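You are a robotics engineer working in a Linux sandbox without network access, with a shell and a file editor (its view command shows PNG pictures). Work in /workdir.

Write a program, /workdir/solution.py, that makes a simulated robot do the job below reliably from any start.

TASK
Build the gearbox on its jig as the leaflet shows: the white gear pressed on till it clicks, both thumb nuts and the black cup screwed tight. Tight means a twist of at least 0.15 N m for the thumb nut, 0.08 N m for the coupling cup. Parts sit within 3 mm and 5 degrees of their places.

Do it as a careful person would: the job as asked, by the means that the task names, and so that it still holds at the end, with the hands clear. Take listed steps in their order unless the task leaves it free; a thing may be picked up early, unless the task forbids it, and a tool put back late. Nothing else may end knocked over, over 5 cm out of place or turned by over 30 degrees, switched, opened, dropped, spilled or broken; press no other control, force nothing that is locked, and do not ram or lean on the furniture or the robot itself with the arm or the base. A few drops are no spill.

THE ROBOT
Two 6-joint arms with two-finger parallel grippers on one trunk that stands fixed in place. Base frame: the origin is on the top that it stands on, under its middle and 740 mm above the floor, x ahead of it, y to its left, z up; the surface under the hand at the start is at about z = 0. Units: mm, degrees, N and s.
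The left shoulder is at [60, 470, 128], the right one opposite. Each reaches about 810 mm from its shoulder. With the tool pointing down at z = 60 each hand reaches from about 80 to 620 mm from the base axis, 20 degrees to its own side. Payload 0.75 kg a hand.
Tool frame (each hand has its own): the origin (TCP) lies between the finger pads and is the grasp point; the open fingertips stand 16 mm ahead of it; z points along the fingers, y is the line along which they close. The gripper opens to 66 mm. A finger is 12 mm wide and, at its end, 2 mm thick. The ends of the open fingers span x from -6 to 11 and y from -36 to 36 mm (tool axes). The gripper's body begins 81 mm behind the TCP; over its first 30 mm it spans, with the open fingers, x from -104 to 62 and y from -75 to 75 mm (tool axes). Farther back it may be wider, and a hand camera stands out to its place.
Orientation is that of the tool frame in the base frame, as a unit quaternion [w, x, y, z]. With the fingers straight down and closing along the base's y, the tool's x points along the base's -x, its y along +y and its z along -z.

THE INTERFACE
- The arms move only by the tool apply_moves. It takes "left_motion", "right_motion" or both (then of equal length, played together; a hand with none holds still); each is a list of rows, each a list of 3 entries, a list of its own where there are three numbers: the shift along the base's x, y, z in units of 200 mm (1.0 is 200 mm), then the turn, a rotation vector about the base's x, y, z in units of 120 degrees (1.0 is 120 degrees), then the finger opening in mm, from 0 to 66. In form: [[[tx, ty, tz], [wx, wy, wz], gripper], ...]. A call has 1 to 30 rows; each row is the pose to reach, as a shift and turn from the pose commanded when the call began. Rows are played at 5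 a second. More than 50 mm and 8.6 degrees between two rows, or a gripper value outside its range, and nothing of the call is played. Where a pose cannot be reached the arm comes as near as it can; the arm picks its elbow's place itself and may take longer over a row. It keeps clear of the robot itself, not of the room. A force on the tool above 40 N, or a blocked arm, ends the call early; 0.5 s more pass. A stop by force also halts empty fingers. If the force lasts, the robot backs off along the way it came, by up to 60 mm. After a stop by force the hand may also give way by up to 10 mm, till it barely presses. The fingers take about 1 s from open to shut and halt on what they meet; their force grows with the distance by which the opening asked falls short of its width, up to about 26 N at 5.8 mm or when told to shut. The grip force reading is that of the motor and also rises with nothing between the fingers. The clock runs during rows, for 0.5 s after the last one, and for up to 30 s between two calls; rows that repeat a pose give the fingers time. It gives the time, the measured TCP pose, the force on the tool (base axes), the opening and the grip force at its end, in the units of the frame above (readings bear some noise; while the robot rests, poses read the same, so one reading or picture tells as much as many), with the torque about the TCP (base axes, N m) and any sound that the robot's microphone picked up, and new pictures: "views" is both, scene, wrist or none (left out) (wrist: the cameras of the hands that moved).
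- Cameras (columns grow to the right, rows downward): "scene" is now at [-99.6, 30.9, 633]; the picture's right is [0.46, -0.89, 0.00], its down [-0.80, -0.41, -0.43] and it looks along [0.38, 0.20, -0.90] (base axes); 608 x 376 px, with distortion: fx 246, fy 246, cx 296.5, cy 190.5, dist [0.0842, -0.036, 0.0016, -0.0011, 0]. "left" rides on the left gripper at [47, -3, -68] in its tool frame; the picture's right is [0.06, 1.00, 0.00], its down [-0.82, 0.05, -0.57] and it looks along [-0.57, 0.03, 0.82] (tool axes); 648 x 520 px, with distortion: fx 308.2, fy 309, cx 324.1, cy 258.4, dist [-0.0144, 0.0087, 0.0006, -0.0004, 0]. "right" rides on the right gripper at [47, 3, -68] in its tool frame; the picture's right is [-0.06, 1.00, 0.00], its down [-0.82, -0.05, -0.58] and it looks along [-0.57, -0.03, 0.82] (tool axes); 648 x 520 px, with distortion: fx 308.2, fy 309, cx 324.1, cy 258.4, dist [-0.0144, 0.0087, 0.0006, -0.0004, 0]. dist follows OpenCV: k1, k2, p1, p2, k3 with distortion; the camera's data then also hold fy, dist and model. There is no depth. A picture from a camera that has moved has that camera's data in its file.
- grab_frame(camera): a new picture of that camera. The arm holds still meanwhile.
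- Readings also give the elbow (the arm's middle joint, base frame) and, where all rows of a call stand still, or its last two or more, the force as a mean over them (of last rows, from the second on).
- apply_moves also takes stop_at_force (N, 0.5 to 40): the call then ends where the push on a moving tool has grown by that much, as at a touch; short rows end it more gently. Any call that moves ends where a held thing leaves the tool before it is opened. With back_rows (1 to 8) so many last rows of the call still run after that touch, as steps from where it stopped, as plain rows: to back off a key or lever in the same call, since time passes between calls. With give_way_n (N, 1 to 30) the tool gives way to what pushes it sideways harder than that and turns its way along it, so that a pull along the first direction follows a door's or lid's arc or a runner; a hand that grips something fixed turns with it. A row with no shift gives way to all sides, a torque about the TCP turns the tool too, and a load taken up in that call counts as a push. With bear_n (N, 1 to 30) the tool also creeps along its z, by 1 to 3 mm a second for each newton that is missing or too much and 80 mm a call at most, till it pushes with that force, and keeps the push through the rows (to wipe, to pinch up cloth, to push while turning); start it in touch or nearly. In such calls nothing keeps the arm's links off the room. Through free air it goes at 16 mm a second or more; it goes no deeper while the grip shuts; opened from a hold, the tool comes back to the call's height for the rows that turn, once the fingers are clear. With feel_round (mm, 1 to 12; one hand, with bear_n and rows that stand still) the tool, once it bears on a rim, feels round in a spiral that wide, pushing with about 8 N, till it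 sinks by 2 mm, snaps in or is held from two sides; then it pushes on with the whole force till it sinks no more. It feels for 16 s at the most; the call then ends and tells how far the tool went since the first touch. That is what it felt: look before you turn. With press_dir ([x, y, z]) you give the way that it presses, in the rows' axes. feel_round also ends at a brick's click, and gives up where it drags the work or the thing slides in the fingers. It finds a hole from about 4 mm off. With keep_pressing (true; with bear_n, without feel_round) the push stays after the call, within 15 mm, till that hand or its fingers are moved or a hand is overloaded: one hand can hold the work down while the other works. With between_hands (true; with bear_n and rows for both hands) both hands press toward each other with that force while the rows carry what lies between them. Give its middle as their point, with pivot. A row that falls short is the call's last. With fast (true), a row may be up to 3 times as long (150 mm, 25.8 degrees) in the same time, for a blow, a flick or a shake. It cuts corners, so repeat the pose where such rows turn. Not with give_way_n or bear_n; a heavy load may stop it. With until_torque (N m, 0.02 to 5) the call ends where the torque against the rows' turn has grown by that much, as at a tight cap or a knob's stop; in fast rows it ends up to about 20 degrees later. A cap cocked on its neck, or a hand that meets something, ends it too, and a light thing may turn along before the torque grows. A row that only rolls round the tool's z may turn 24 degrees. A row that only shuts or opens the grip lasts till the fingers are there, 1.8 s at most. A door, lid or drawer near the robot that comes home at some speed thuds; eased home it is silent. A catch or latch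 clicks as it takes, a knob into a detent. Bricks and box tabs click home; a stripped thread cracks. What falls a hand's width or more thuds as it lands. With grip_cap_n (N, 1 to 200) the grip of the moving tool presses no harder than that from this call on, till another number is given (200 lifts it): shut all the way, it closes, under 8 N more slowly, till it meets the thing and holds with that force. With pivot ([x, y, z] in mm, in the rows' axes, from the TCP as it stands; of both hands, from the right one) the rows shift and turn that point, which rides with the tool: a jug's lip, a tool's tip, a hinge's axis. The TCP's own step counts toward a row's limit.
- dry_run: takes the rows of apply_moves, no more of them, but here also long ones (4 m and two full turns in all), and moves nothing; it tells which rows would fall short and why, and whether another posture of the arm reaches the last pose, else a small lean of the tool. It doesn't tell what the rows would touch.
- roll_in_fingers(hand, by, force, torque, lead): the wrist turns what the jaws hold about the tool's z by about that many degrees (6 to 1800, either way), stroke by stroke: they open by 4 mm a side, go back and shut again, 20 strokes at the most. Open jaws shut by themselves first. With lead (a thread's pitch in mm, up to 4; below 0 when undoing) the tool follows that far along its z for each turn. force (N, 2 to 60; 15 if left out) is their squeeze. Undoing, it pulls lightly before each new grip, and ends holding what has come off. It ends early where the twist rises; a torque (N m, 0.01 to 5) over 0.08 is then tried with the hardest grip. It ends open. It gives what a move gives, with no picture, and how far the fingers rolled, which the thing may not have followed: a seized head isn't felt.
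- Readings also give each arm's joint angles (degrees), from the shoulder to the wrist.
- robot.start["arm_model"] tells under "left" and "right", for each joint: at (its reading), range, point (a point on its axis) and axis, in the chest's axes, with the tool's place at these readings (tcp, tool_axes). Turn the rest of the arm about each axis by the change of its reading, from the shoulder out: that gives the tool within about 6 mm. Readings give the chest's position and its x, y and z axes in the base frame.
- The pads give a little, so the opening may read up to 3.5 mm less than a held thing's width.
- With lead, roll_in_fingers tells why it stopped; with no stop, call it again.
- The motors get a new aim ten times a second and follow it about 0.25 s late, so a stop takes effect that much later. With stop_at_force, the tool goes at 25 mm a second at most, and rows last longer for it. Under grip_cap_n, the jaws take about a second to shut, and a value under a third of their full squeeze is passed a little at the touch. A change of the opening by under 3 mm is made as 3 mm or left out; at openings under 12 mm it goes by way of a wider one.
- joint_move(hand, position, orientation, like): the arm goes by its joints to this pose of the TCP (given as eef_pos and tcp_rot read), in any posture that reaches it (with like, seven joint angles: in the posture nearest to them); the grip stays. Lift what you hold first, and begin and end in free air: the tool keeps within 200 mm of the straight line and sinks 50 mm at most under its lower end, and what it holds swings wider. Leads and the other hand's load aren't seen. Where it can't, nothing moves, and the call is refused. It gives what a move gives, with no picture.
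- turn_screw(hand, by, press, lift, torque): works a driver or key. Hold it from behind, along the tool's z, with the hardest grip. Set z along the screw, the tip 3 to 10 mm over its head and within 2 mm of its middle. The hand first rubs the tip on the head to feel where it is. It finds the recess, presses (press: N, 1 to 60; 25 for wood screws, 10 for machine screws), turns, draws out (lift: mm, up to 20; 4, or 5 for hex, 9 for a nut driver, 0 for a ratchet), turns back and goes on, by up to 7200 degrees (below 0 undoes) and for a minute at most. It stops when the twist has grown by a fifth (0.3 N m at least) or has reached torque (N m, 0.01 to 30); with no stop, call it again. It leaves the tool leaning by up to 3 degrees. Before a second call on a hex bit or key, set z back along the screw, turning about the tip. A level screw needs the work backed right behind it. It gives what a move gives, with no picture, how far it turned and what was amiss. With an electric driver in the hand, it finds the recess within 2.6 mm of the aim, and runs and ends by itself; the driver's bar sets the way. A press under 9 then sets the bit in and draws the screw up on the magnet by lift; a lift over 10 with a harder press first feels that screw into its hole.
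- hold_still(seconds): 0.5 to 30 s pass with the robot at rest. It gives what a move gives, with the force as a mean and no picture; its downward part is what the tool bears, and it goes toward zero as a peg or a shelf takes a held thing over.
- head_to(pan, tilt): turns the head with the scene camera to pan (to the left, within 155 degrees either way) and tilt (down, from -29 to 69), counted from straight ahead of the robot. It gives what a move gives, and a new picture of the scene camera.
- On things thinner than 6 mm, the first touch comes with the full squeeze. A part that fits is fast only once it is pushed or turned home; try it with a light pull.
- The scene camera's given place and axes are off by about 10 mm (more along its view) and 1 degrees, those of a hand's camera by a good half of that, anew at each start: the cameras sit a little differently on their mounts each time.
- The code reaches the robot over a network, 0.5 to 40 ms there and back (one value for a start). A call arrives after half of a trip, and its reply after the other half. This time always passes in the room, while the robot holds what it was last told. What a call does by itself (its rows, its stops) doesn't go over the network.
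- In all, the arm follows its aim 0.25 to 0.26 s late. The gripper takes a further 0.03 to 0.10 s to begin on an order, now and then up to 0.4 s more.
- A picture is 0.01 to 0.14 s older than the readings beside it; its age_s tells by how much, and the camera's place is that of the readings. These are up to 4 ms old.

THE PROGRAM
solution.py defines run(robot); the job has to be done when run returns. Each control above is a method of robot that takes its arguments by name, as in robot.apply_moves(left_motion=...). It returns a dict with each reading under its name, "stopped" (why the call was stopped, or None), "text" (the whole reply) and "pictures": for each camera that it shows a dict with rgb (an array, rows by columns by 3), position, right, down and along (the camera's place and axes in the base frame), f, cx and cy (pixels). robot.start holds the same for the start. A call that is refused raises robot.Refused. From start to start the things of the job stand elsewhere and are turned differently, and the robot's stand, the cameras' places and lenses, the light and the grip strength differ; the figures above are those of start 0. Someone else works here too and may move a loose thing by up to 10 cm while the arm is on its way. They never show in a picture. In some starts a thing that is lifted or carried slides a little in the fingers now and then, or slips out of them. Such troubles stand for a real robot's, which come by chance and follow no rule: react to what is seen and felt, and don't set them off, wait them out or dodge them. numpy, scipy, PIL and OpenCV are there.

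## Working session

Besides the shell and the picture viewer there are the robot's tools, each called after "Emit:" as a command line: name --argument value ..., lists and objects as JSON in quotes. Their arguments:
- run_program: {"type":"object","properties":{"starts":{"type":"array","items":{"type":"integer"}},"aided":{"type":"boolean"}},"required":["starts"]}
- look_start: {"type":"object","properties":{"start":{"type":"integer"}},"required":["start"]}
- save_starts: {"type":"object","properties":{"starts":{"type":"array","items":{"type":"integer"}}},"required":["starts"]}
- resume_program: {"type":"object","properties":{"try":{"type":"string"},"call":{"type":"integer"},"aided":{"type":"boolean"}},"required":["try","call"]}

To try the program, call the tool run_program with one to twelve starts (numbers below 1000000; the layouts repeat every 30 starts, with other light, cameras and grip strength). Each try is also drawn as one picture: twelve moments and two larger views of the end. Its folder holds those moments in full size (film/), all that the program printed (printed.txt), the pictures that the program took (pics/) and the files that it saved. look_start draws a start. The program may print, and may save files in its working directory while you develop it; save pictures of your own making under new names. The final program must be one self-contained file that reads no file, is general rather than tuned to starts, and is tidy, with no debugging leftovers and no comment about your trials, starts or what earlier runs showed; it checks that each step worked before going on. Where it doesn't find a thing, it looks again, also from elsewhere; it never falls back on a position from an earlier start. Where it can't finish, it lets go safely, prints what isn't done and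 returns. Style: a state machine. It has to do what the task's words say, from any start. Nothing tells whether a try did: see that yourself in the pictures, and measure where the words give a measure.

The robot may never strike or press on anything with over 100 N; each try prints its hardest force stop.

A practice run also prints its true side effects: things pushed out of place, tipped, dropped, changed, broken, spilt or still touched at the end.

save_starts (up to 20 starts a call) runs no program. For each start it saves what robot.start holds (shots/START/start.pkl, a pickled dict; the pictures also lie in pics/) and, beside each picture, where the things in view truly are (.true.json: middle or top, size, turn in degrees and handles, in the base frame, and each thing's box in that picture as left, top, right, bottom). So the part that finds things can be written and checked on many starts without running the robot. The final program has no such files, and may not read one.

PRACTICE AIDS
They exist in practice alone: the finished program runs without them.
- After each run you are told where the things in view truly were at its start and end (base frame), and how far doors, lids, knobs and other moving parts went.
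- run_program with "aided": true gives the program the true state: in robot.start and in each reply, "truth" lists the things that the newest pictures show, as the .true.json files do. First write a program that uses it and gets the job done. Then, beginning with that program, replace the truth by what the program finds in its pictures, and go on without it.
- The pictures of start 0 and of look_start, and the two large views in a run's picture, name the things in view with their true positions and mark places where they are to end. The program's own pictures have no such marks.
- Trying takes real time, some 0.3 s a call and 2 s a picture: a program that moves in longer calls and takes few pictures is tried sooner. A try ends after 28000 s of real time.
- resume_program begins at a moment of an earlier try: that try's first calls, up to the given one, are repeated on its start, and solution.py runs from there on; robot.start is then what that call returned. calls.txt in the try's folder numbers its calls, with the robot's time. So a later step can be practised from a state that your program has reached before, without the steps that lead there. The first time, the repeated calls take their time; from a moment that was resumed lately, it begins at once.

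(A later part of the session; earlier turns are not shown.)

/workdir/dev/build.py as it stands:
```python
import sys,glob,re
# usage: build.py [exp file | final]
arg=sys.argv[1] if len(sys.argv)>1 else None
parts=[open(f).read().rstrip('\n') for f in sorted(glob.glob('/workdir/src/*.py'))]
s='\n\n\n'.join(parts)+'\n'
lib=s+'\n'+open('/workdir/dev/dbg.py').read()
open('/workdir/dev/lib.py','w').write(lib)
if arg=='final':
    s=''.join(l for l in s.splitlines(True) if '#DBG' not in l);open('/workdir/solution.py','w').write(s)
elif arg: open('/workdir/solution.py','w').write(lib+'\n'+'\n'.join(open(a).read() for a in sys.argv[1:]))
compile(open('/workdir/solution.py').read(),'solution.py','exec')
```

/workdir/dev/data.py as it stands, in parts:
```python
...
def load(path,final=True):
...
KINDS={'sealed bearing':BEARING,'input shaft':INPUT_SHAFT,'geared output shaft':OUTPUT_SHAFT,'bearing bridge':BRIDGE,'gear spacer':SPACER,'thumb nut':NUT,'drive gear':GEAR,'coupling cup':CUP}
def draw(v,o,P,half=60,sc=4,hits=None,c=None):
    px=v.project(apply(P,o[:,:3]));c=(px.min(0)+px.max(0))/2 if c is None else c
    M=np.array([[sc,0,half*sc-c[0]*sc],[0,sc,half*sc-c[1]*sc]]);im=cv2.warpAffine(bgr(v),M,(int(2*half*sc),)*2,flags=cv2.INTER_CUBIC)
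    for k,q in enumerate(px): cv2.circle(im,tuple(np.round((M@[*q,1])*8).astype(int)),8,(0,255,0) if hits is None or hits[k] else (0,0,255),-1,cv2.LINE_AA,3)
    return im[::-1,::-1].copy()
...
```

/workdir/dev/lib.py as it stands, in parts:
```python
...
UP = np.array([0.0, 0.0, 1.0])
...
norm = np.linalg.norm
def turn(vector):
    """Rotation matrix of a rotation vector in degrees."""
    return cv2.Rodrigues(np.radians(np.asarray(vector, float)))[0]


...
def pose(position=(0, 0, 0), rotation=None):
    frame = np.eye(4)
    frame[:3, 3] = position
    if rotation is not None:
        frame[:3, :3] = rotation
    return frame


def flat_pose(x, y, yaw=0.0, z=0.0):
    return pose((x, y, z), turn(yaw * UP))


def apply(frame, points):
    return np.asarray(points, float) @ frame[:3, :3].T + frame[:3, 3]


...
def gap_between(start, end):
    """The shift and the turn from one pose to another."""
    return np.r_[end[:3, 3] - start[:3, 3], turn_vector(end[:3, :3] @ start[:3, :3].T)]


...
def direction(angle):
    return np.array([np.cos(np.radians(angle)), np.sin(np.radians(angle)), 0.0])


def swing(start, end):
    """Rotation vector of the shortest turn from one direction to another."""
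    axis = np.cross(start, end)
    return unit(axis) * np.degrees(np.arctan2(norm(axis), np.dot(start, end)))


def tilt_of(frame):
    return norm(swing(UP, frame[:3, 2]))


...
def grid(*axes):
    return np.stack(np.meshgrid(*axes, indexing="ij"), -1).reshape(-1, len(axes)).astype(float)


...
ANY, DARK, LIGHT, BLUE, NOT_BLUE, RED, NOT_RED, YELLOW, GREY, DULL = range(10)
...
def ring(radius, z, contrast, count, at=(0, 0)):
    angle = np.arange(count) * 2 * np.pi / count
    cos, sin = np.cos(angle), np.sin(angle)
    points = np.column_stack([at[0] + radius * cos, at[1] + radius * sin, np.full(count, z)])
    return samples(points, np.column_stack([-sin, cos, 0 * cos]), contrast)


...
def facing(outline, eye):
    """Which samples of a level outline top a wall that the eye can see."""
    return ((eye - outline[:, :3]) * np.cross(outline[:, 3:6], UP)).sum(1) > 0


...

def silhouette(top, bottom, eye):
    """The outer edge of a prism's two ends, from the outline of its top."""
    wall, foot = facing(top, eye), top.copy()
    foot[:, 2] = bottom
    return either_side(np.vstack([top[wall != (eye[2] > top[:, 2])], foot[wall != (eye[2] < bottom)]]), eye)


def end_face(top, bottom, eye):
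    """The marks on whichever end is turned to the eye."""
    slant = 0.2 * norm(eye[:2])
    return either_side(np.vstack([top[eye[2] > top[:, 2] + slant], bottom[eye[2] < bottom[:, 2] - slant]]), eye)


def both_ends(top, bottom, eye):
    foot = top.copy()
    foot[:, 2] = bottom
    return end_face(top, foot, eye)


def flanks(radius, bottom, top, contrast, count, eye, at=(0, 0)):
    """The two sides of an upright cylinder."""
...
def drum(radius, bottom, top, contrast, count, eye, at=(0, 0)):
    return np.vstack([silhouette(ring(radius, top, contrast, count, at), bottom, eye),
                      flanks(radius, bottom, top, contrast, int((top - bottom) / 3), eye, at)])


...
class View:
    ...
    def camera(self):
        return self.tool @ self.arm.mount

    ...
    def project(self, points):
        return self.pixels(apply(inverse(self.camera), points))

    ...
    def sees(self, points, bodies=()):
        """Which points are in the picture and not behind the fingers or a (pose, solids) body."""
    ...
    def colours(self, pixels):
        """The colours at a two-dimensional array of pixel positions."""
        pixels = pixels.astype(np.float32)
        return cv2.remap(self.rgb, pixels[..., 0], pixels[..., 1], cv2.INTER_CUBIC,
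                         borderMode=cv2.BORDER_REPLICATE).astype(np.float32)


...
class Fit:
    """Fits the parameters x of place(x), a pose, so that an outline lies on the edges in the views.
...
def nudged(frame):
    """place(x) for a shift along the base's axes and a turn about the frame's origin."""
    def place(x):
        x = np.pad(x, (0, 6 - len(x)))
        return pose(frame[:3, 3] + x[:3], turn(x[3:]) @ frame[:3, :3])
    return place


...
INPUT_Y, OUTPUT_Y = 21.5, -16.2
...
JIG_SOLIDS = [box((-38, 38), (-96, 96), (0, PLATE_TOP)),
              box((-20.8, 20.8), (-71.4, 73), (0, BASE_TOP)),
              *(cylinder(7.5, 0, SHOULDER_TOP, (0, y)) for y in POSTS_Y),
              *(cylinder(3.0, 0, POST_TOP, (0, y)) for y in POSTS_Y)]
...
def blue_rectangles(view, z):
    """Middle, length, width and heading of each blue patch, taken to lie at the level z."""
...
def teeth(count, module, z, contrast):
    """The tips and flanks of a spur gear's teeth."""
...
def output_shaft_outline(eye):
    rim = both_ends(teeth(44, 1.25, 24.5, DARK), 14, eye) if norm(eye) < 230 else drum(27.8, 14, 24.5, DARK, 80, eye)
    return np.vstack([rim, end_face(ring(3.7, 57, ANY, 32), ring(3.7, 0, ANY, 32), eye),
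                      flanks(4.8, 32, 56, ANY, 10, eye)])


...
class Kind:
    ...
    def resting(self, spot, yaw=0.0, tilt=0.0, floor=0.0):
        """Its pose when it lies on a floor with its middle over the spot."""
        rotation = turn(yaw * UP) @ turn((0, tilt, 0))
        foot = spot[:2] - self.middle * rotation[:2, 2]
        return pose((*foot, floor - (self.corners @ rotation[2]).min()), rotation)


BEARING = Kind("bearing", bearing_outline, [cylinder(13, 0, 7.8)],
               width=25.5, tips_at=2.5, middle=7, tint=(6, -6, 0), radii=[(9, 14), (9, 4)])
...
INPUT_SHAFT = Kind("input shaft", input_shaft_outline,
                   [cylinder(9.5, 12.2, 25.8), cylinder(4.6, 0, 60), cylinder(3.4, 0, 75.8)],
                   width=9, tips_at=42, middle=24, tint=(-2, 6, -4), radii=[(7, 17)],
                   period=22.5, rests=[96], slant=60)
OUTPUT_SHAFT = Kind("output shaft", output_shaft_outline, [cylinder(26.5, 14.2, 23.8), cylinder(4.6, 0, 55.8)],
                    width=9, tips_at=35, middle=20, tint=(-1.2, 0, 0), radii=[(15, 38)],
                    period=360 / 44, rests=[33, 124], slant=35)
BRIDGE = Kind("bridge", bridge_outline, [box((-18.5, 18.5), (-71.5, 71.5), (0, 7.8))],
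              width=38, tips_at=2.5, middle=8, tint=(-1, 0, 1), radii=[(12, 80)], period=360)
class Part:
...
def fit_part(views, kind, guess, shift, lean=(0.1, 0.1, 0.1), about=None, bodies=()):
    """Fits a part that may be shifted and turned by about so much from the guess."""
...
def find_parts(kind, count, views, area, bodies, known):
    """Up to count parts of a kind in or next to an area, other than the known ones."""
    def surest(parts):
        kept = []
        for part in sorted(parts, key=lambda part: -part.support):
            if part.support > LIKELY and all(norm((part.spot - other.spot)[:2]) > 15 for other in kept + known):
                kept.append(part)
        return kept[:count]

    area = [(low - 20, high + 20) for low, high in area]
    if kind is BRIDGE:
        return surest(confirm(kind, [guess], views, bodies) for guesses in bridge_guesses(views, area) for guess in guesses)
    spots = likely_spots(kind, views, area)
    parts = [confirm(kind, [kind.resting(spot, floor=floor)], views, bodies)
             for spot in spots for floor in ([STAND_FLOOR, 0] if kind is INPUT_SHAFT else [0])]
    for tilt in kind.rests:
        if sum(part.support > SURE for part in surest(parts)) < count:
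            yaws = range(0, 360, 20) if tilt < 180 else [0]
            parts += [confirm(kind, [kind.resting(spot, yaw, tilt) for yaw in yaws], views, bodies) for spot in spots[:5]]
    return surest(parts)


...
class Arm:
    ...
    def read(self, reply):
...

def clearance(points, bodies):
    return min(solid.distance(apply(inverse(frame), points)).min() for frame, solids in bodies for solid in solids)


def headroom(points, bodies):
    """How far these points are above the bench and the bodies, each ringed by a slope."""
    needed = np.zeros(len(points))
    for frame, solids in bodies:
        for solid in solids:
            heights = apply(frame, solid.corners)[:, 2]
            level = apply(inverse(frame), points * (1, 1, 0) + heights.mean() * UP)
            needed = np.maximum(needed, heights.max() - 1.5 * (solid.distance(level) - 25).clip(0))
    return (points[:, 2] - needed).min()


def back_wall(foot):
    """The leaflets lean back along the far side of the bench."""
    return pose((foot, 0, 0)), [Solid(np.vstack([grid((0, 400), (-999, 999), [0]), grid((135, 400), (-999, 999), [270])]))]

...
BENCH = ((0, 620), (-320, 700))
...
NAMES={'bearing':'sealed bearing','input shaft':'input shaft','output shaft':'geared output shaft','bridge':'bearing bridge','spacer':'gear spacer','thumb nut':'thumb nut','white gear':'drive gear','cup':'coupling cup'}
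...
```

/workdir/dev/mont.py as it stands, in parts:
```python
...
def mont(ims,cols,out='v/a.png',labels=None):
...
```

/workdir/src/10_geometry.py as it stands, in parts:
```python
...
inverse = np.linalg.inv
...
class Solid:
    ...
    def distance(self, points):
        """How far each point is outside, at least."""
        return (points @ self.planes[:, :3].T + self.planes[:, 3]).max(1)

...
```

View /workdir/v/a.png

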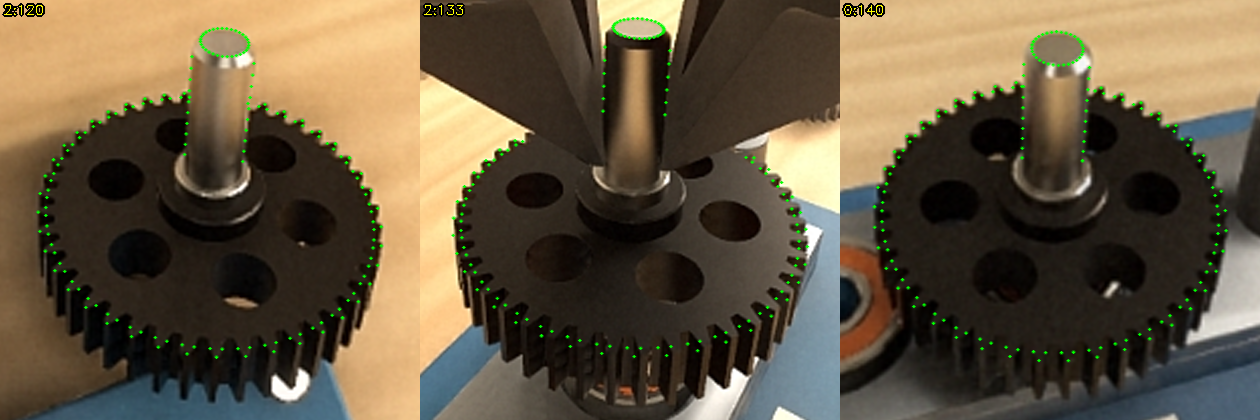

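```bash
cd /workdir && cat > dev/t2.py <<'E'
import sys;sys.path.insert(0,'dev')
from data import *
d=load('028_start23');ims=[];lab=[]
for v in d['V']:
    if 533<v.call<610:
        for t in v.truth or []:
            if t['name']=='sealed bearing' and t['tilt']>10:
                c=apply(d['W'],t['centre']);dist=norm(v.camera[:3,3]-c)
                if v.sees(c[None])[0] and dist<420:
                    print(v.call,t['centre'],t['tilt'],t['yaw'],round(dist))
                    ims.append(draw(v,np.zeros((0,7))+0 if 0 else ring(.1,0,0,1),pose(c),8000/dist,dist/64,c=v.project(c))[:248,:248]);lab.append(str(v.call))
mont(ims[:15],5,'v/a.png',lab[:15])
E
python dev/t2.py
```

```text
535 [246.0, 200.0, 10.0] 30 102.0 258
537 [246.0, 200.0, 10.0] 30 102.0 259
539 [246.0, 200.0, 10.0] 30 102.0 265
541 [246.0, 200.0, 10.0] 30 102.0 264
543 [246.0, 200.0, 10.0] 30 102.0 101
549 [240.0, 198.0, 13.0] 59 115.0 86
553 [240.0, 198.0, 13.0] 59 115.0 183
563 [240.0, 198.0, 13.0] 59 115.0 200
567 [240.0, 198.0, 13.0] 59 115.0 100
570 [240.0, 198.0, 13.0] 59 115.0 255
572 [240.0, 198.0, 13.0] 59 115.0 255
574 [240.0, 198.0, 13.0] 59 115.0 255
576 [240.0, 198.0, 13.0] 59 115.0 254
600 [240.0, 198.0, 13.0] 59 115.0 359
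602 [240.0, 198.0, 13.0] 59 115.0 323
604 [240.0, 198.0, 13.0] 59 115.0 373
```

View /workdir/v/a.png

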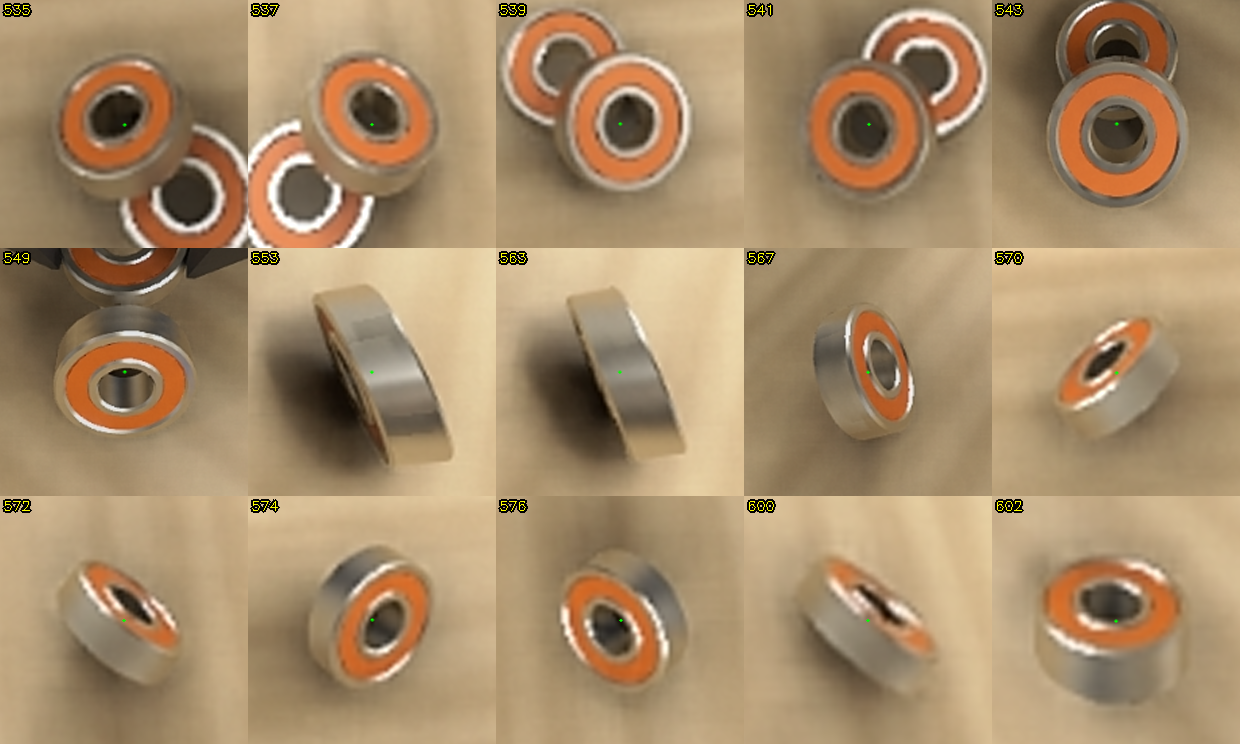

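```bash
cd /workdir && cp -r src old/src_028 && python - <<'E'
import re
def sub(f,a,b,n=1):
    s=open(f).read();assert a in s,(f,a);open(f,'w').write(s.replace(a,b) if n==0 else s.replace(a,b,n))
sub('src/20_vision.py','''def silhouette(top, bottom, eye):
    """The outer edge of a prism's two ends, from the outline of its top."""
    wall, foot = facing(top, eye), top.copy()
''','''def near_half(outline, eye):
    return ((eye - outline[:, :3]) * outline[:, :3])[:, :2].sum(1) > 0


def silhouette(top, bottom, eye, in_front=facing):
    """The outer edge of a prism's two ends, from the outline of its top."""
    wall, foot = in_front(top, eye), top.copy()
''')
sub('src/35_parts.py','''    rim = both_ends(teeth(44, 1.25, 24.5, DARK), 14, eye) if norm(eye) < 230 else drum(27.8, 14, 24.5, DARK, 80, eye)
''','''    if norm(eye) < 230:
        rim = silhouette(teeth(44, 1.25, 24.5, DARK), 14, eye, near_half)
    else:
        rim = drum(28.2, 14, 24.5, DARK, 80, eye)
''')
E
python dev/build.py; cat > dev/t2.py <<'E'
import sys;sys.path.insert(0,'dev')
from data import *
import lib
D={s:load(f'028_start{s}') for s in (0,2,9,23)}
def mk(zt,zb,top,r):
    def o(eye):
        rim=silhouette(teeth(44,1.25,zt,DARK),zb,eye,near_half)
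        return np.vstack([rim, end_face(ring(3.7, top, ANY, 32), ring(3.7, 0, ANY, 32), eye),flanks(r, 32, 55, ANY, 10, eye)])
    return o
for par in [(24.5,14,57,4.8),(24.5,14.5,57,4.8),(24,14,57,4.8),(24.5,13.5,57,4.8),(24,13,57,4.8),(25,13,57,4.8),(24.5,12.5,57,4.8),(24,12,57,4.8)]:
    OUTPUT_SHAFT.outline=mk(*par);R=[]
    for s,d in D.items():
        for v in d['V']:
            for n,Ps in v.extra.get('fits',[]):
                if n=='output_shaft_outline' and not(s==2 and v.call>140):
                    f=fit_part([v],OUTPUT_SHAFT,Ps[-1],(1,1,1),(2,2,2));g=gap_between(Ps[-1],f.pose);R.append((f.support,g[2],norm(g[:2]),norm(swing(Ps[-1][:3,2],f.pose[:3,2]))))
    R=np.array(R);print(par,R.mean(0),R[:,0].min())
E
python dev/t2.py
```

```text
(24.5, 14, 57, 4.8) [ 0.77 -0.13  0.4   0.39] 0.6785714285714286
(24.5, 14.5, 57, 4.8) [0.79 0.04 0.3  0.4 ] 0.7304964539007093
(24, 14, 57, 4.8) [0.76 0.33 0.5  0.78] 0.6935483870967742
(24.5, 13.5, 57, 4.8) [ 0.74 -0.3   0.35  0.25] 0.6357142857142857
(24, 13, 57, 4.8) [0.72 0.   0.53 0.5 ] 0.624113475177305
(25, 13, 57, 4.8) [ 0.71 -0.34  0.38  0.55] 0.5352112676056338
(24.5, 12.5, 57, 4.8) [ 0.7  -0.31  0.34  0.23] 0.5571428571428572
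(24, 12, 57, 4.8) [0.68 0.22 0.43 0.56] 0.539568345323741
```

```bash
cd /workdir && sed -i 's/^for par in .*/for par in [(24.5,15,57,4.8),(25,15,57,4.8),(24.5,15.5,57,4.8),(25,15.5,57,4.8),(24.5,16,57,4.8),(24,15,57,4.8),(24.5,15,57,4.95),(24.5,15,56.5,4.8)]:/' dev/t2.py && python dev/t2.py
```

```text
(24.5, 15, 57, 4.8) [0.79 0.18 0.33 0.45] 0.7485714285714286
(25, 15, 57, 4.8) [ 0.79 -0.25  0.35  0.56] 0.7377049180327869
(24.5, 15.5, 57, 4.8) [0.79 0.29 0.37 0.47] 0.7253521126760564
(25, 15.5, 57, 4.8) [ 0.8  -0.09  0.46  0.57] 0.7459016393442623
(24.5, 16, 57, 4.8) [0.77 0.33 0.48 0.51] 0.6524822695035462
(24, 15, 57, 4.8) [0.77 0.59 0.34 0.8 ] 0.6950354609929078
(24.5, 15, 57, 4.95) [0.79 0.16 0.33 0.46] 0.7377049180327869
(24.5, 15, 56.5, 4.8) [0.8  0.37 0.4  0.48] 0.7428571428571429
```

```bash
cd /workdir && cat > dev/ed.py <<'E'
def sub(f,a,b,n=1):
    import glob
    f=glob.glob(f'/workdir/src/{f}*')[0];s=open(f).read();assert a in s,(f,a);open(f,'w').write(s.replace(a,b) if n==0 else s.replace(a,b,n))
E
python - <<'E'
import sys;sys.path.insert(0,'dev')
from ed import sub
sub('35','teeth(44, 1.25, 24.5, DARK), 14, eye','teeth(44, 1.25, 24.6, DARK), 14.8, eye')
sub('35','drum(28.2, 14, 24.5','drum(28.2, 14.8, 24.6')
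E
python dev/build.py; cat > dev/t2.py <<'E'
import sys;sys.path.insert(0,'dev')
from data import *
import lib
D={s:load(f'028_start{s}') for s in (0,2,7,9,23)}
for par in [(21.5,-16.2,62.3,-60.55),(21.85,-15.7,62.3,-60.55),(21.85,-15.7,62.55,-60.25),(21.7,-15.9,62.45,-60.4),(21.7,-15.9,62.3,-60.3)]:
    lib.INPUT_Y,lib.OUTPUT_Y,*lib.POSTS_Y=par;R=[]
    for s,d in D.items():
        for v in d['V']:
            if v.tag.startswith('survey') and v.arm.side=='left' and norm(v.camera[:3,3]-d['jig'][:3,3])<270:
                f=Fit([v],jig_outline,nudged(d['jig']),[2,2,2,.5,.5,.5],(3,2,1.5),None,JIG_SOLIDS)
                if f.share>.5: R.append((f.support,*f.x[:3]))
    print(par,np.mean(R,0)*[100,1,1,1],len(R))
for r in (27.4,27.8,28.2,28.6):
    OUTPUT_SHAFT.outline=lambda eye:np.vstack([drum(r,14.8,24.6,DARK,80,eye), end_face(ring(3.7, 57, ANY, 32), ring(3.7, 0, ANY, 32), eye),flanks(4.8, 32, 55, ANY, 10, eye)]);R=[]
    for s,d in D.items():
        P=[p[1] for p in d['states'][sorted(d['states'])[1]]['loose'] if p[0]=='output shaft'][0]
        for v in d['V']:
            if v.tag.startswith('survey') and v.arm.side=='left' and 230<norm(v.camera[:3,3]-P[:3,3])<450 and v.sees(apply(P,OUTPUT_SHAFT.corners)).all():
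                R.append(fit_part([v],OUTPUT_SHAFT,P,(2,2,1)).support)
    print(r,np.mean(R),len(R))
E
python dev/t2.py
```

```text
(21.5, -16.2, 62.3, -60.55) [95.57 -0.02  0.01  0.05] 35
(21.85, -15.7, 62.3, -60.55) [95.44 -0.02 -0.04  0.08] 35
(21.85, -15.7, 62.55, -60.25) [95.67 -0.01 -0.11  0.13] 35
(21.7, -15.9, 62.45, -60.4) [95.59 -0.02 -0.06  0.1 ] 35
(21.7, -15.9, 62.3, -60.3) [95.54 -0.02 -0.06  0.14] 35
27.4 0.7394901476209135 21
27.8 0.803403653832181 21
28.2 0.833671738445028 21
28.6 0.8118279219538644 21
```

```bash
cd /workdir && cat > src/37_find.py <<'E'
# ---------------------------------------------------------------- finding the parts

LIKELY, SURE = 0.5, 0.7
STAND_FLOOR = 5.0


def tint_map(kind, views, xs, ys, level):
    """A level plane from above in a kind's tint: the median of all views that see each point."""
    points = grid(xs, ys, [level]).reshape(len(xs), len(ys), 3)
    few = points[2::5, 2::5]
    layers = []
    for view in views:
        near = norm(few - view.camera[:3, 3], axis=2) < 560
        seen = view.sees(few.reshape(-1, 3)).reshape(near.shape) & near
        seen = cv2.resize(seen.astype(np.float32), (len(ys), len(xs))) > 0.99
        tint = np.log(view.colours(view.project(points)) + 12) @ kind.tint
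        layers.append(np.ma.array(tint, mask=~seen))
    return np.ma.median(np.ma.stack(layers), axis=0).filled(np.nan).astype(np.float32)


def likely_spots(kind, views, area, levels, radii):
    """The spots in an area, at any of the levels, whose tint looks most like this kind."""
    xs, ys = (np.arange(*span, 2.0) for span in area)

    def beside(tint, offset):
        return cv2.warpAffine(tint, pose(offset / 2)[:2, [0, 1, 3]], tint.shape[::-1],
                              borderMode=cv2.BORDER_REPLICATE)

    def likeness(tint):
        excess = [beside(tint, on * direction(a)) - beside(tint, off * direction(a))
                  for on, off in radii for a in np.arange(0, 360, 22.5)]
        return np.nan_to_num(np.tanh(excess)).mean(0)

    scores = np.array([likeness(tint_map(kind, views, xs, ys, level)) for level in levels])
    score, level = scores.max(0), np.take(levels, scores.argmax(0))
    peaks = np.argwhere((score == cv2.dilate(score, np.ones((13, 13)))) & (score > 0.2))
    return [np.array([xs[i], ys[j], level[i, j]])
            for i, j in sorted(peaks, key=lambda peak: -score[tuple(peak)])[:12]]


def nearest_views(spot, views, bodies):
    around = spot + grid((-8, 8), (-8, 8), [0])
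    clear = [view for view in views if view.sees(around, bodies).all()]
    return sorted(clear, key=lambda view: norm(view.camera[:3, 3] - spot))[:4]


def best_of(fits):
    return max(fits, key=lambda fit: fit.support)


def confirm(kind, guesses, views, bodies):
    """The part that best fits one of these poses, with its mean support in the nearest views."""
    views = nearest_views(apply(guesses[0], kind.middle * UP), views, bodies)
    if not views:
        return Part(kind, guesses[0], 0.0)
    lean = np.array([0.1, 0.1, 10 if len(guesses) > 1 else 3 if kind is BRIDGE else 0.1])
    best = best_of(fit_part([view], kind, guess, (12, 12, 0.5), lean, bodies=bodies)
                   for view in views[:2] for guess in guesses)
    fits = [fit_part([view], kind, best.pose, (2.5, 2.5, 1), lean / 2, bodies=bodies)
            for view in views]
    return Part(kind, best.pose, np.mean([fit.support for fit in fits]))


def confirm_askew(kind, spot, views, bodies):
    """The part that best fits near a spot, however it is tilted and whatever it lies on."""
    views = nearest_views(spot + 5 * UP, views, bodies)
    if len(views) < 2:
        return Part(kind, pose(spot), 0.0)
    guesses = [pose(spot, turn(yaw * UP) @ turn((0, tilt, 0))) @ pose(-kind.middle * UP)
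               for tilt, count in zip(range(0, 181, 30), (1, 6, 10, 12, 10, 6, 1))
               for yaw in range(0, 360, 360 // count)]
    fits = [fit_part([view], kind, guess, (9, 9, 0.5), (4, 4, 4), bodies=bodies)
            for view in views[:3] for guess in guesses]

    def in_depth(fit):
        middle = apply(fit.pose, kind.middle * UP)
        ray = pose(middle, turn(swing(UP, fit.views[0].camera[:3, 3] - middle)))
        for depth in (21, 3):
            fit = fit_part(views, kind, fit.pose, (1.5, 1.5, depth), (8, 8, 3), ray, bodies)
        return fit

    best = best_of(map(in_depth, sorted(fits, key=lambda fit: -fit.support)[:8]))
    return Part(kind, best.pose, best.support - 0.1)


def bridge_guesses(views, area):
    """Both ways round on each blue patch of about the bridge's size."""
    found = []
    for view in views:
        for middle, length, width, angle in blue_rectangles(view, 6):
            if (125 < length < 175 and 30 < width < 65 and inside(area, middle)
                    and all(norm(middle - guess[:2, 3]) > 6 for guess in found)):
                found += [flat_pose(*middle, angle + quarter) for quarter in (90, -90)]
    return found


def inside(area, spot):
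    return all(low < value < high for (low, high), value in zip(area, spot))


def find_parts(kind, count, views, area, bodies, known, thorough):
    """Up to count parts of a kind in or next to an area, other than the known ones."""
    def new(spot, others):
        return all(norm(spot - other.spot) > 12 for other in others)

    def surest(parts):
        kept = []
        for part in sorted(parts, key=lambda part: -part.support):
            if part.support > LIKELY and new(part.spot, kept + known):
                kept.append(part)
        return kept[:count]

    def lacking(parts, support):
        return sum(part.support > support for part in surest(parts)) < count

    area = [(low - 20, high + 20) for low, high in area]
    if kind is BRIDGE:
        return surest(confirm(kind, [guess], views, bodies) for guess in bridge_guesses(views, area))
    spots = likely_spots(kind, views, area, [kind.middle], kind.radii)
    parts = [confirm(kind, [kind.resting(spot, floor=floor)], views, bodies)
             for spot in spots for floor in ([STAND_FLOOR, 0] if kind is INPUT_SHAFT else [0])]
    for tilt in kind.rests:
        if lacking(parts, SURE):
            yaws = range(0, 360, 20) if tilt < 180 else [0]
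            parts += [confirm(kind, [kind.resting(spot, yaw, tilt) for yaw in yaws], views, bodies)
                      for spot in spots[:5] if new(spot, known)]
    if thorough and lacking(parts, 0.8):
        on, off = kind.radii[0]
        spots = likely_spots(kind, views, area, range(8, 90, 9), [(0.7 * on, 1.2 * off)])
        parts += [confirm_askew(kind, spot, views, bodies)
                  for spot in [spot for spot in spots if new(spot, known)][:count + 3]]
    return surest(parts)
E
python dev/build.py; cat > dev/t2.py <<'E'
import sys;sys.path.insert(0,'dev')
from data import *
import lib,time
K={k.name:k for k in KINDS.values()}
for run,a,b,kind,cnt in [('028_start23',533,541,BEARING,2),('028_start23',567,576,BEARING,1),('028_start23',577,608,BEARING,1),('028_start2',147,156,OUTPUT_SHAFT,1),('028_start2',158,167,OUTPUT_SHAFT,1)]:
    d=load(run);st=d['states'][max(k for k in d['states'] if k<=a)];V=[v for v in d['V'] if a<v.call<=b]
    fitted=[Part(K[p[0]],p[1]) for p in st['fitted']];loose=[Part(K[p[0]],p[1]) for p in st['loose'] if p[0]!=kind.name]
    c=st['part'][1][:2,3];area=BENCH if b-a>20 else [(x-160,x+160) for x in c];t=time.time()
    P=find_parts(kind,cnt,V,area,[(d['jig'],JIG_SOLIDS),*(p.body for p in fitted)],fitted+loose,True)
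    print(run,a,round(time.time()-t,1),[(apply(p.pose,UP*kind.height/2).round(1),round(tilt_of(p.pose)),round(p.support,2)) for p in P])
    print('   truth',{(*apply(d['W'],t['centre']).round(1).tolist(),t['tilt']) for v in V for t in v.truth if t['name']==NAMES[kind.name]})
E
python dev/t2.py
```

```text
028_start23 533 1.0 [(array([253. , 210.4,   3.9]), 0, np.float64(0.82)), (array([236.5, 197.4,   3.9]), 0, np.float64(0.72))]
   truth {(327.0, 293.4, 20.0, 0), (327.1, 256.4, 20.0, 0), (252.4, 211.0, 4.0, 0), (238.4, 201.0, 10.0, 30)}
028_start23 567 3.3 []
   truth {(232.4, 198.9, 13.0, 59), (327.1, 256.4, 20.0, 0), (327.0, 293.4, 20.0, 0), (327.1, 255.4, 58.0, 0)}
028_start23 577 15.1 []
   truth {(232.4, 198.9, 13.0, 59), (327.1, 256.4, 20.0, 0), (327.0, 293.4, 20.0, 0), (327.1, 255.4, 58.0, 0)}
028_start2 147 32.9 [(array([342.5,  89.9,  32.4]), 156, np.float64(0.68))]
   truth {(339.8, 96.0, 47.0, 24)}
028_start2 158 29.6 [(array([340.3,  96. ,  48.5]), 24, np.float64(0.68))]
   truth {(339.8, 96.0, 47.0, 24)}
```

```bash
cd /workdir && cat > dev/t3.py <<'E'
import sys;sys.path.insert(0,'dev')
from data import *
import lib,time
K={k.name:k for k in KINDS.values()};ims=[]
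for run,a,b,kind,cnt in [('028_start23',533,541,BEARING,2),('028_start23',567,576,BEARING,1)]:
    d=load(run);st=d['states'][max(k for k in d['states'] if k<=a)];V=[v for v in d['V'] if a<v.call<=b]
    c=st['part'][1][:2,3];area=BENCH if b-a>20 else [(x-160,x+160) for x in c]
    print(likely_spots(kind,V,area,range(8,90,9),[(6.3,17)]))
    for lv in(8,17):
        t=tint_map(kind,V,np.arange(180,380,2.),np.arange(150,350,2.),lv);print(np.nanmin(t),np.nanmedian(t),np.nanmax(t))
        ims.append(cv2.resize(cv2.applyColorMap(np.nan_to_num(t*40+30).clip(0,255).astype(np.uint8),cv2.COLORMAP_JET),(300,300),interpolation=0))
    p=confirm_askew(kind,np.array([235,200,17.]),V,[]);print(p.spot,tilt_of(p.pose),p.support)
mont(ims,4,'v/a.png')
E
python dev/t3.py
```

```text
[array([380.19, 270.59,   8.  ]), array([338.19, 262.59,  44.  ]), array([322.19, 212.59,  71.  ]), array([314.19, 344.59,   8.  ]), array([364.19, 266.59,  17.  ]), array([370.19, 238.59,  71.  ]), array([308.19, 318.59,  35.  ]), array([238.19, 200.59,  26.  ]), array([340.19, 352.59,  35.  ]), array([308.19, 248.59,  35.  ]), array([284.19, 272.59,  89.  ]), array([312.19, 274.59,  26.  ])]
-6.5916734 0.7033806 3.4198904
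-7.0719295 0.71116686 3.5392756
[237.66 199.79  12.98] 30.73562356506401 0.9
[array([326.46, 253.35,  62.  ]), array([350.46, 267.35,  26.  ]), array([364.46, 271.35,   8.  ]), array([390.46, 241.35,  53.  ]), array([322.46, 213.35,  71.  ]), array([354.46, 299.35,   8.  ]), array([370.46, 239.35,  71.  ]), array([310.46, 321.35,  35.  ]), array([360.46, 345.35,   8.  ]), array([230.46, 197.35,  17.  ]), array([334.46, 309.35,  44.  ]), array([338.46, 353.35,  35.  ])]
-6.1114182 0.7187946 3.907095
-6.129223 0.72449684 3.7449236
[231.18 197.47  14.27] 59.26525823814948 0.9
```

View /workdir/v/a.png

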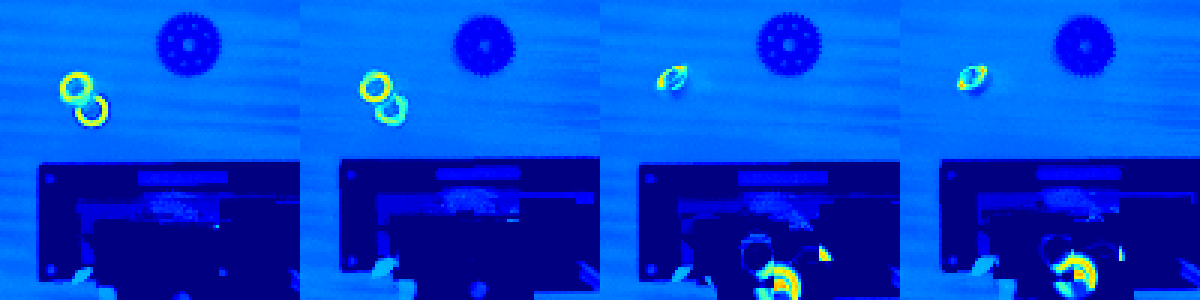

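```bash
cd /workdir && python - <<'E'
import sys;sys.path.insert(0,'dev')
from ed import sub
sub('37','''    def likeness(tint):
''','''    def likeness(tint):
        tint = tint.clip(np.ma.median(np.ma.masked_invalid(tint)))
''')
sub('37','''            fit = fit_part(views, kind, fit.pose, (1.5, 1.5, depth), (8, 8, 3), ray, bodies)
        return fit

    best = best_of(map(in_depth, sorted(fits, key=lambda fit: -fit.support)[:8]))
    return Part(kind, best.pose, best.support - 0.1)
''','''            fit = fit_part(views, kind, fit.pose, (1.5, 1.5, depth), (8, 8, 3), ray, bodies)
        corners = apply(fit.pose, kind.corners)
        sunk = -min(corners[:, 2].min(), clearance(corners, bodies))
        return Part(kind, fit.pose, fit.support - 0.1 - 0.03 * max(0.0, sunk - 4))

    return best_of(map(in_depth, sorted(fits, key=lambda fit: -fit.support)[:12]))
''')
sub('37','for view in views[:3] for guess in guesses]','for view in views[:2] for guess in guesses]')
sub('30','''INPUT_Y, OUTPUT_Y = 21.5, -16.2
POSTS_Y = (62.3, -60.55)''','''INPUT_Y, OUTPUT_Y = 21.85, -15.7
POSTS_Y = (62.55, -60.25)''')
E
python dev/build.py; python dev/t2.py; cat dev/findtest.py
```

```text
028_start23 533 9.6 [(array([239. , 200.7,  10.3]), 31, np.float64(0.9)), (array([253. , 210.4,   3.9]), 0, np.float64(0.82))]
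   truth {(327.0, 293.4, 20.0, 0), (327.1, 256.4, 20.0, 0), (252.4, 211.0, 4.0, 0), (238.4, 201.0, 10.0, 30)}
028_start23 567 6.7 []
   truth {(232.4, 198.9, 13.0, 59), (327.1, 256.4, 20.0, 0), (327.0, 293.4, 20.0, 0), (327.1, 255.4, 58.0, 0)}
028_start23 577 22.2 []
   truth {(232.4, 198.9, 13.0, 59), (327.1, 256.4, 20.0, 0), (327.0, 293.4, 20.0, 0), (327.1, 255.4, 58.0, 0)}
028_start2 147 35.8 [(array([339.7,  96.1,  47.9]), 24, np.float64(0.66))]
   truth {(339.8, 96.0, 47.0, 24)}
028_start2 158 33.4 [(array([340.3,  96. ,  48.5]), 24, np.float64(0.68))]
   truth {(339.8, 96.0, 47.0, 24)}
import sys;sys.path.insert(0,'dev')
from data import *
for s in map(int,sys.argv[1:]):
    d=load(f'007_start{s}');V=[v for v in d['V'] if v.tag in('survey','jig')];out=[];t0=time.time()
    T={(t['name'],tuple(t['centre'])):t for v in V for t in v.truth}.values();B=[(d['jig'],JIG_SOLIDS)]
    for n,k in KINDS.items():
        good=[]
        for p in find_parts(k,{BEARING:4,NUT:2}.get(k,1),V,((0,620),(-320,700)),B):
            t=min((t for t in T if t['name']==n),key=lambda t:norm((apply(d['W'],t['centre'])-p.spot)[:2]));e=norm((apply(d['W'],t['centre'])-apply(p.pose,UP*k.height/2))[:2])
            good.append(f'{p.support*100:.0f}/{e:.0f}'+(' TILT' if abs(t['tilt']-tilt_of(p.pose))>8 else '')+(f" y{wrap(heading(p.pose[:3,0])-t['yaw']-90-heading(d['W'][:3,0])):.0f}" if k is BRIDGE else ''))
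            if k is BRIDGE: good.append(f"flip {confirm(k,[p.pose@flat_pose(0,0,180)],V,B).support*100:.0f}")
        out.append(n.split()[-1][:3]+' '+' '.join(good))
    print(s,' | '.join(out),int(time.time()-t0),flush=True)
```

```bash
cd /workdir && python - <<'E'
import sys;sys.path.insert(0,'dev')
from ed import sub
sub('37','(score > 0.2))','(score > 0.12))')
E
python dev/build.py; cat > dev/t3.py <<'E'
import sys;sys.path.insert(0,'dev')
from data import *
import lib,time
K={k.name:k for k in KINDS.values()};ims=[]
for run,a,b,kind,cnt in [('028_start23',533,541,BEARING,2),('028_start23',567,576,BEARING,1),('028_start23',577,608,BEARING,1)]:
    d=load(run);st=d['states'][max(k for k in d['states'] if k<=a)];V=[v for v in d['V'] if a<v.call<=b]
    c=st['part'][1][:2,3];area=BENCH if b-a>20 else [(x-160,x+160) for x in c]
    for radii in ([(6.3,17)],[(9,17)],[(9,20),(5,20)]):
        print(radii,[tuple(int(x) for x in s) for s in likely_spots(kind,V,area,range(8,90,9),radii)])
E
python dev/t3.py
```

```text
[(6.3, 17)] [(370, 238, 71), (238, 200, 26), (254, 210, 17), (332, 312, 89), (332, 210, 62), (344, 330, 71), (366, 138, 8), (366, 338, 62), (330, 352, 44), (334, 136, 53)]
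[(9, 17)] [(236, 200, 17), (254, 210, 8), (384, 242, 62), (330, 208, 62), (326, 338, 62), (352, 342, 62), (332, 316, 89), (368, 136, 8)]
[(9, 20), (5, 20)] [(384, 238, 62), (236, 200, 17), (330, 312, 89), (326, 210, 71), (350, 340, 62), (368, 136, 8), (334, 140, 53)]
[(6.3, 17)] [(350, 267, 26), (364, 271, 8), (390, 241, 53), (370, 239, 71), (230, 197, 17), (326, 211, 71), (340, 321, 80), (376, 349, 53), (366, 137, 8), (330, 353, 44), (330, 149, 53)]
[(9, 17)] [(328, 255, 62), (356, 263, 26), (394, 239, 53), (330, 209, 62), (228, 195, 17), (326, 339, 62), (342, 325, 80), (376, 353, 53), (354, 343, 62), (368, 137, 8), (346, 141, 35)]
[(9, 20), (5, 20)] [(366, 271, 8), (330, 261, 53), (392, 243, 53), (228, 197, 17), (326, 211, 71), (338, 321, 80), (376, 353, 53), (368, 135, 8)]
[(6.3, 17)] [(440, 250, 8), (618, 114, 80), (618, 254, 89), (408, -188, 8), (324, 258, 62), (524, 458, 26), (432, -188, 17), (528, 150, 44), (502, 474, 80), (12, 392, 89), (574, 142, 89), (366, 258, 89)]
[(9, 17)] [(326, 256, 62), (440, 250, 8), (412, -188, 8), (618, 254, 89), (616, 122, 89), (412, -210, 62), (530, 462, 17), (0, 394, 80), (400, -228, 89), (14, 392, 89), (500, 464, 80), (334, -320, 89)]
[(9, 20), (5, 20)] [(440, 250, 8), (618, 114, 80), (618, 254, 89), (410, -188, 8), (328, 256, 62), (524, 458, 26), (432, -190, 17), (12, 392, 89), (526, 148, 44), (502, 470, 80), (332, -320, 89), (0, -86, 89)]
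```

```bash
cd /workdir && python - <<'E'
import sys;sys.path.insert(0,'dev')
from ed import sub
s=open('src/37_find.py').read()
a=s.index('def tint_map');b=s.index('def nearest_views')
s=s[:a]+'''def tint_map(kind, views, points, rank):
    """A level grid of points in a kind's tint, at that rank among the views that see each point."""
    few = points[2::5, 2::5]
    layers = []
    for view in views:
        near = norm(few - view.camera[:3, 3], axis=2) < 560
        seen = view.sees(few.reshape(-1, 3)).reshape(near.shape) & near
        seen = cv2.resize(seen.astype(np.float32), points.shape[1::-1]) > 0.99
        tint = np.log(view.colours(view.project(points)) + 12) @ kind.tint
        layers.append(np.where(seen, tint, np.nan))
    layers = np.sort(layers, axis=0)
    place = rank * (np.isfinite(layers).sum(0) - 1).clip(0)
    tint = np.take_along_axis(layers, np.int64([np.floor(place), np.ceil(place)]), 0).mean(0)
    bench = np.median(np.append(tint[np.isfinite(tint)], 0))
    return tint.clip(bench).astype(np.float32)


def likeness(tint, radii):
    """How much more tint there is round each point at the first radii than at the second."""
    def beside(offset):
        return cv2.warpAffine(tint, pose(offset / MAP_STEP)[:2, [0, 1, 3]], tint.shape[::-1],
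                              borderMode=cv2.BORDER_REPLICATE)

    excess = [beside(on * direction(a)) - beside(off * direction(a))
              for on, off in radii for a in np.arange(0, 360, 22.5)]
    return np.nan_to_num(np.tanh(excess)).mean(0)


def peaks(score, points):
    top = (score == cv2.dilate(score, np.ones((13, 13)))) & (score > 0.12)
    return list(points[top][np.argsort(-score[top])])


def spots_aloft(kind, views, points, bodies):
    """Where a kind's tint shows at any height at which the bench or a body could bear it."""
    on, off = kind.radii[0]
    highest = skyline(points.reshape(-1, 3), bodies, 0).reshape(points.shape[:2]) + kind.middle + 20
    levels = np.arange(8, 90, 9)
    scores = np.array([
        likeness(tint_map(kind, views, points + level * UP, 0.7), [(on, 1.2 * off)])
        * (level < highest) for level in levels])
    return peaks(scores.max(0), points + levels[scores.argmax(0), None] * UP)


'''+s[b:]
open('src/37_find.py','w').write(s)
sub('37','STAND_FLOOR = 5.0\n','STAND_FLOOR = 5.0\nMAP_STEP = 2.0\n')
sub('37','''    spots = likely_spots(kind, views, area, [kind.middle], kind.radii)
''','''    xs, ys = (np.arange(*span, MAP_STEP) for span in area)
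    points = grid(xs, ys, [0]).reshape(len(xs), len(ys), 3)
    middles = points + kind.middle * UP
    spots = peaks(likeness(tint_map(kind, views, middles, 0.5), kind.radii), middles)
    spots = [spot for spot in spots if new(spot, known)][:12]
''')
sub('37','for spot in spots[:5] if new(spot, known)]','for spot in spots[:5]]')
sub('37','''        on, off = kind.radii[0]
        spots = likely_spots(kind, views, area, range(8, 90, 9), [(0.7 * on, 1.2 * off)])
        parts += [confirm_askew(kind, spot, views, bodies)
                  for spot in [spot for spot in spots if new(spot, known)][:count + 3]]
''','''        spots = [spot for spot in spots_aloft(kind, views, points, bodies) if new(spot, known)]
        for spot in [*(part.spot for part in surest(parts)), *spots[:7]]:
            if lacking(parts, SURE) or not new(spot, surest(parts)):
                parts.append(confirm_askew(kind, spot, views, bodies))
''')
sub('50','''def headroom(points, bodies):
    """How far these points are above the bench and the bodies, each ringed by a slope."""
    needed = np.zeros(len(points))
    for frame, solids in bodies:
        for solid in solids:
            heights = apply(frame, solid.corners)[:, 2]
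            level = apply(inverse(frame), points * (1, 1, 0) + heights.mean() * UP)
            needed = np.maximum(needed, heights.max() - 1.5 * (solid.distance(level) - 25).clip(0))
    return (points[:, 2] - needed).min()


''','')
sub('50','''def clearance(points, bodies):
    return min(solid.distance(apply(inverse(frame), points)).min() for frame, solids in bodies for solid in solids)


''','')
open('src/10_geometry.py','a').write('''

def clearance(points, bodies):
    """The least distance of these points from some (pose, solids) bodies."""
    return min(solid.distance(apply(inverse(frame), points)).min()
               for frame, solids in bodies for solid in solids)


def skyline(points, bodies, margin):
    """The height of the bodies under each point, each ringed by a margin and a slope."""
    top = np.zeros(len(points))
    for frame, solids in bodies:
        for solid in solids:
            heights = apply(frame, solid.corners)[:, 2]
            level = apply(inverse(frame), points * (1, 1, 0) + heights.mean() * UP)
            top = np.maximum(top, heights.max() - 1.5 * (solid.distance(level) - margin).clip(0))
    return top
''')
E
python dev/build.py; python dev/t2.py
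```

```text
028_start23 533 14.3 [(array([238.9, 200.6,  10.5]), 149, np.float64(0.9)), (array([253. , 210.4,   3.9]), 0, np.float64(0.82))]
   truth {(327.0, 293.4, 20.0, 0), (327.1, 256.4, 20.0, 0), (252.4, 211.0, 4.0, 0), (238.4, 201.0, 10.0, 30)}
028_start23 567 5.0 [(array([233.3, 199.1,  12.7]), 59, np.float64(0.9))]
   truth {(232.4, 198.9, 13.0, 59), (327.1, 256.4, 20.0, 0), (327.0, 293.4, 20.0, 0), (327.1, 255.4, 58.0, 0)}
028_start23 577 27.7 [(array([233.9, 198.9,  14.4]), 59, np.float64(0.75))]
   truth {(232.4, 198.9, 13.0, 59), (327.1, 256.4, 20.0, 0), (327.0, 293.4, 20.0, 0), (327.1, 255.4, 58.0, 0)}
028_start2 147 56.5 [(array([339.6,  96.1,  47.8]), 24, np.float64(0.65))]
   truth {(339.8, 96.0, 47.0, 24)}
028_start2 158 59.1 [(array([340.2,  95.7,  48.2]), 25, np.float64(0.66))]
   truth {(339.8, 96.0, 47.0, 24)}
```

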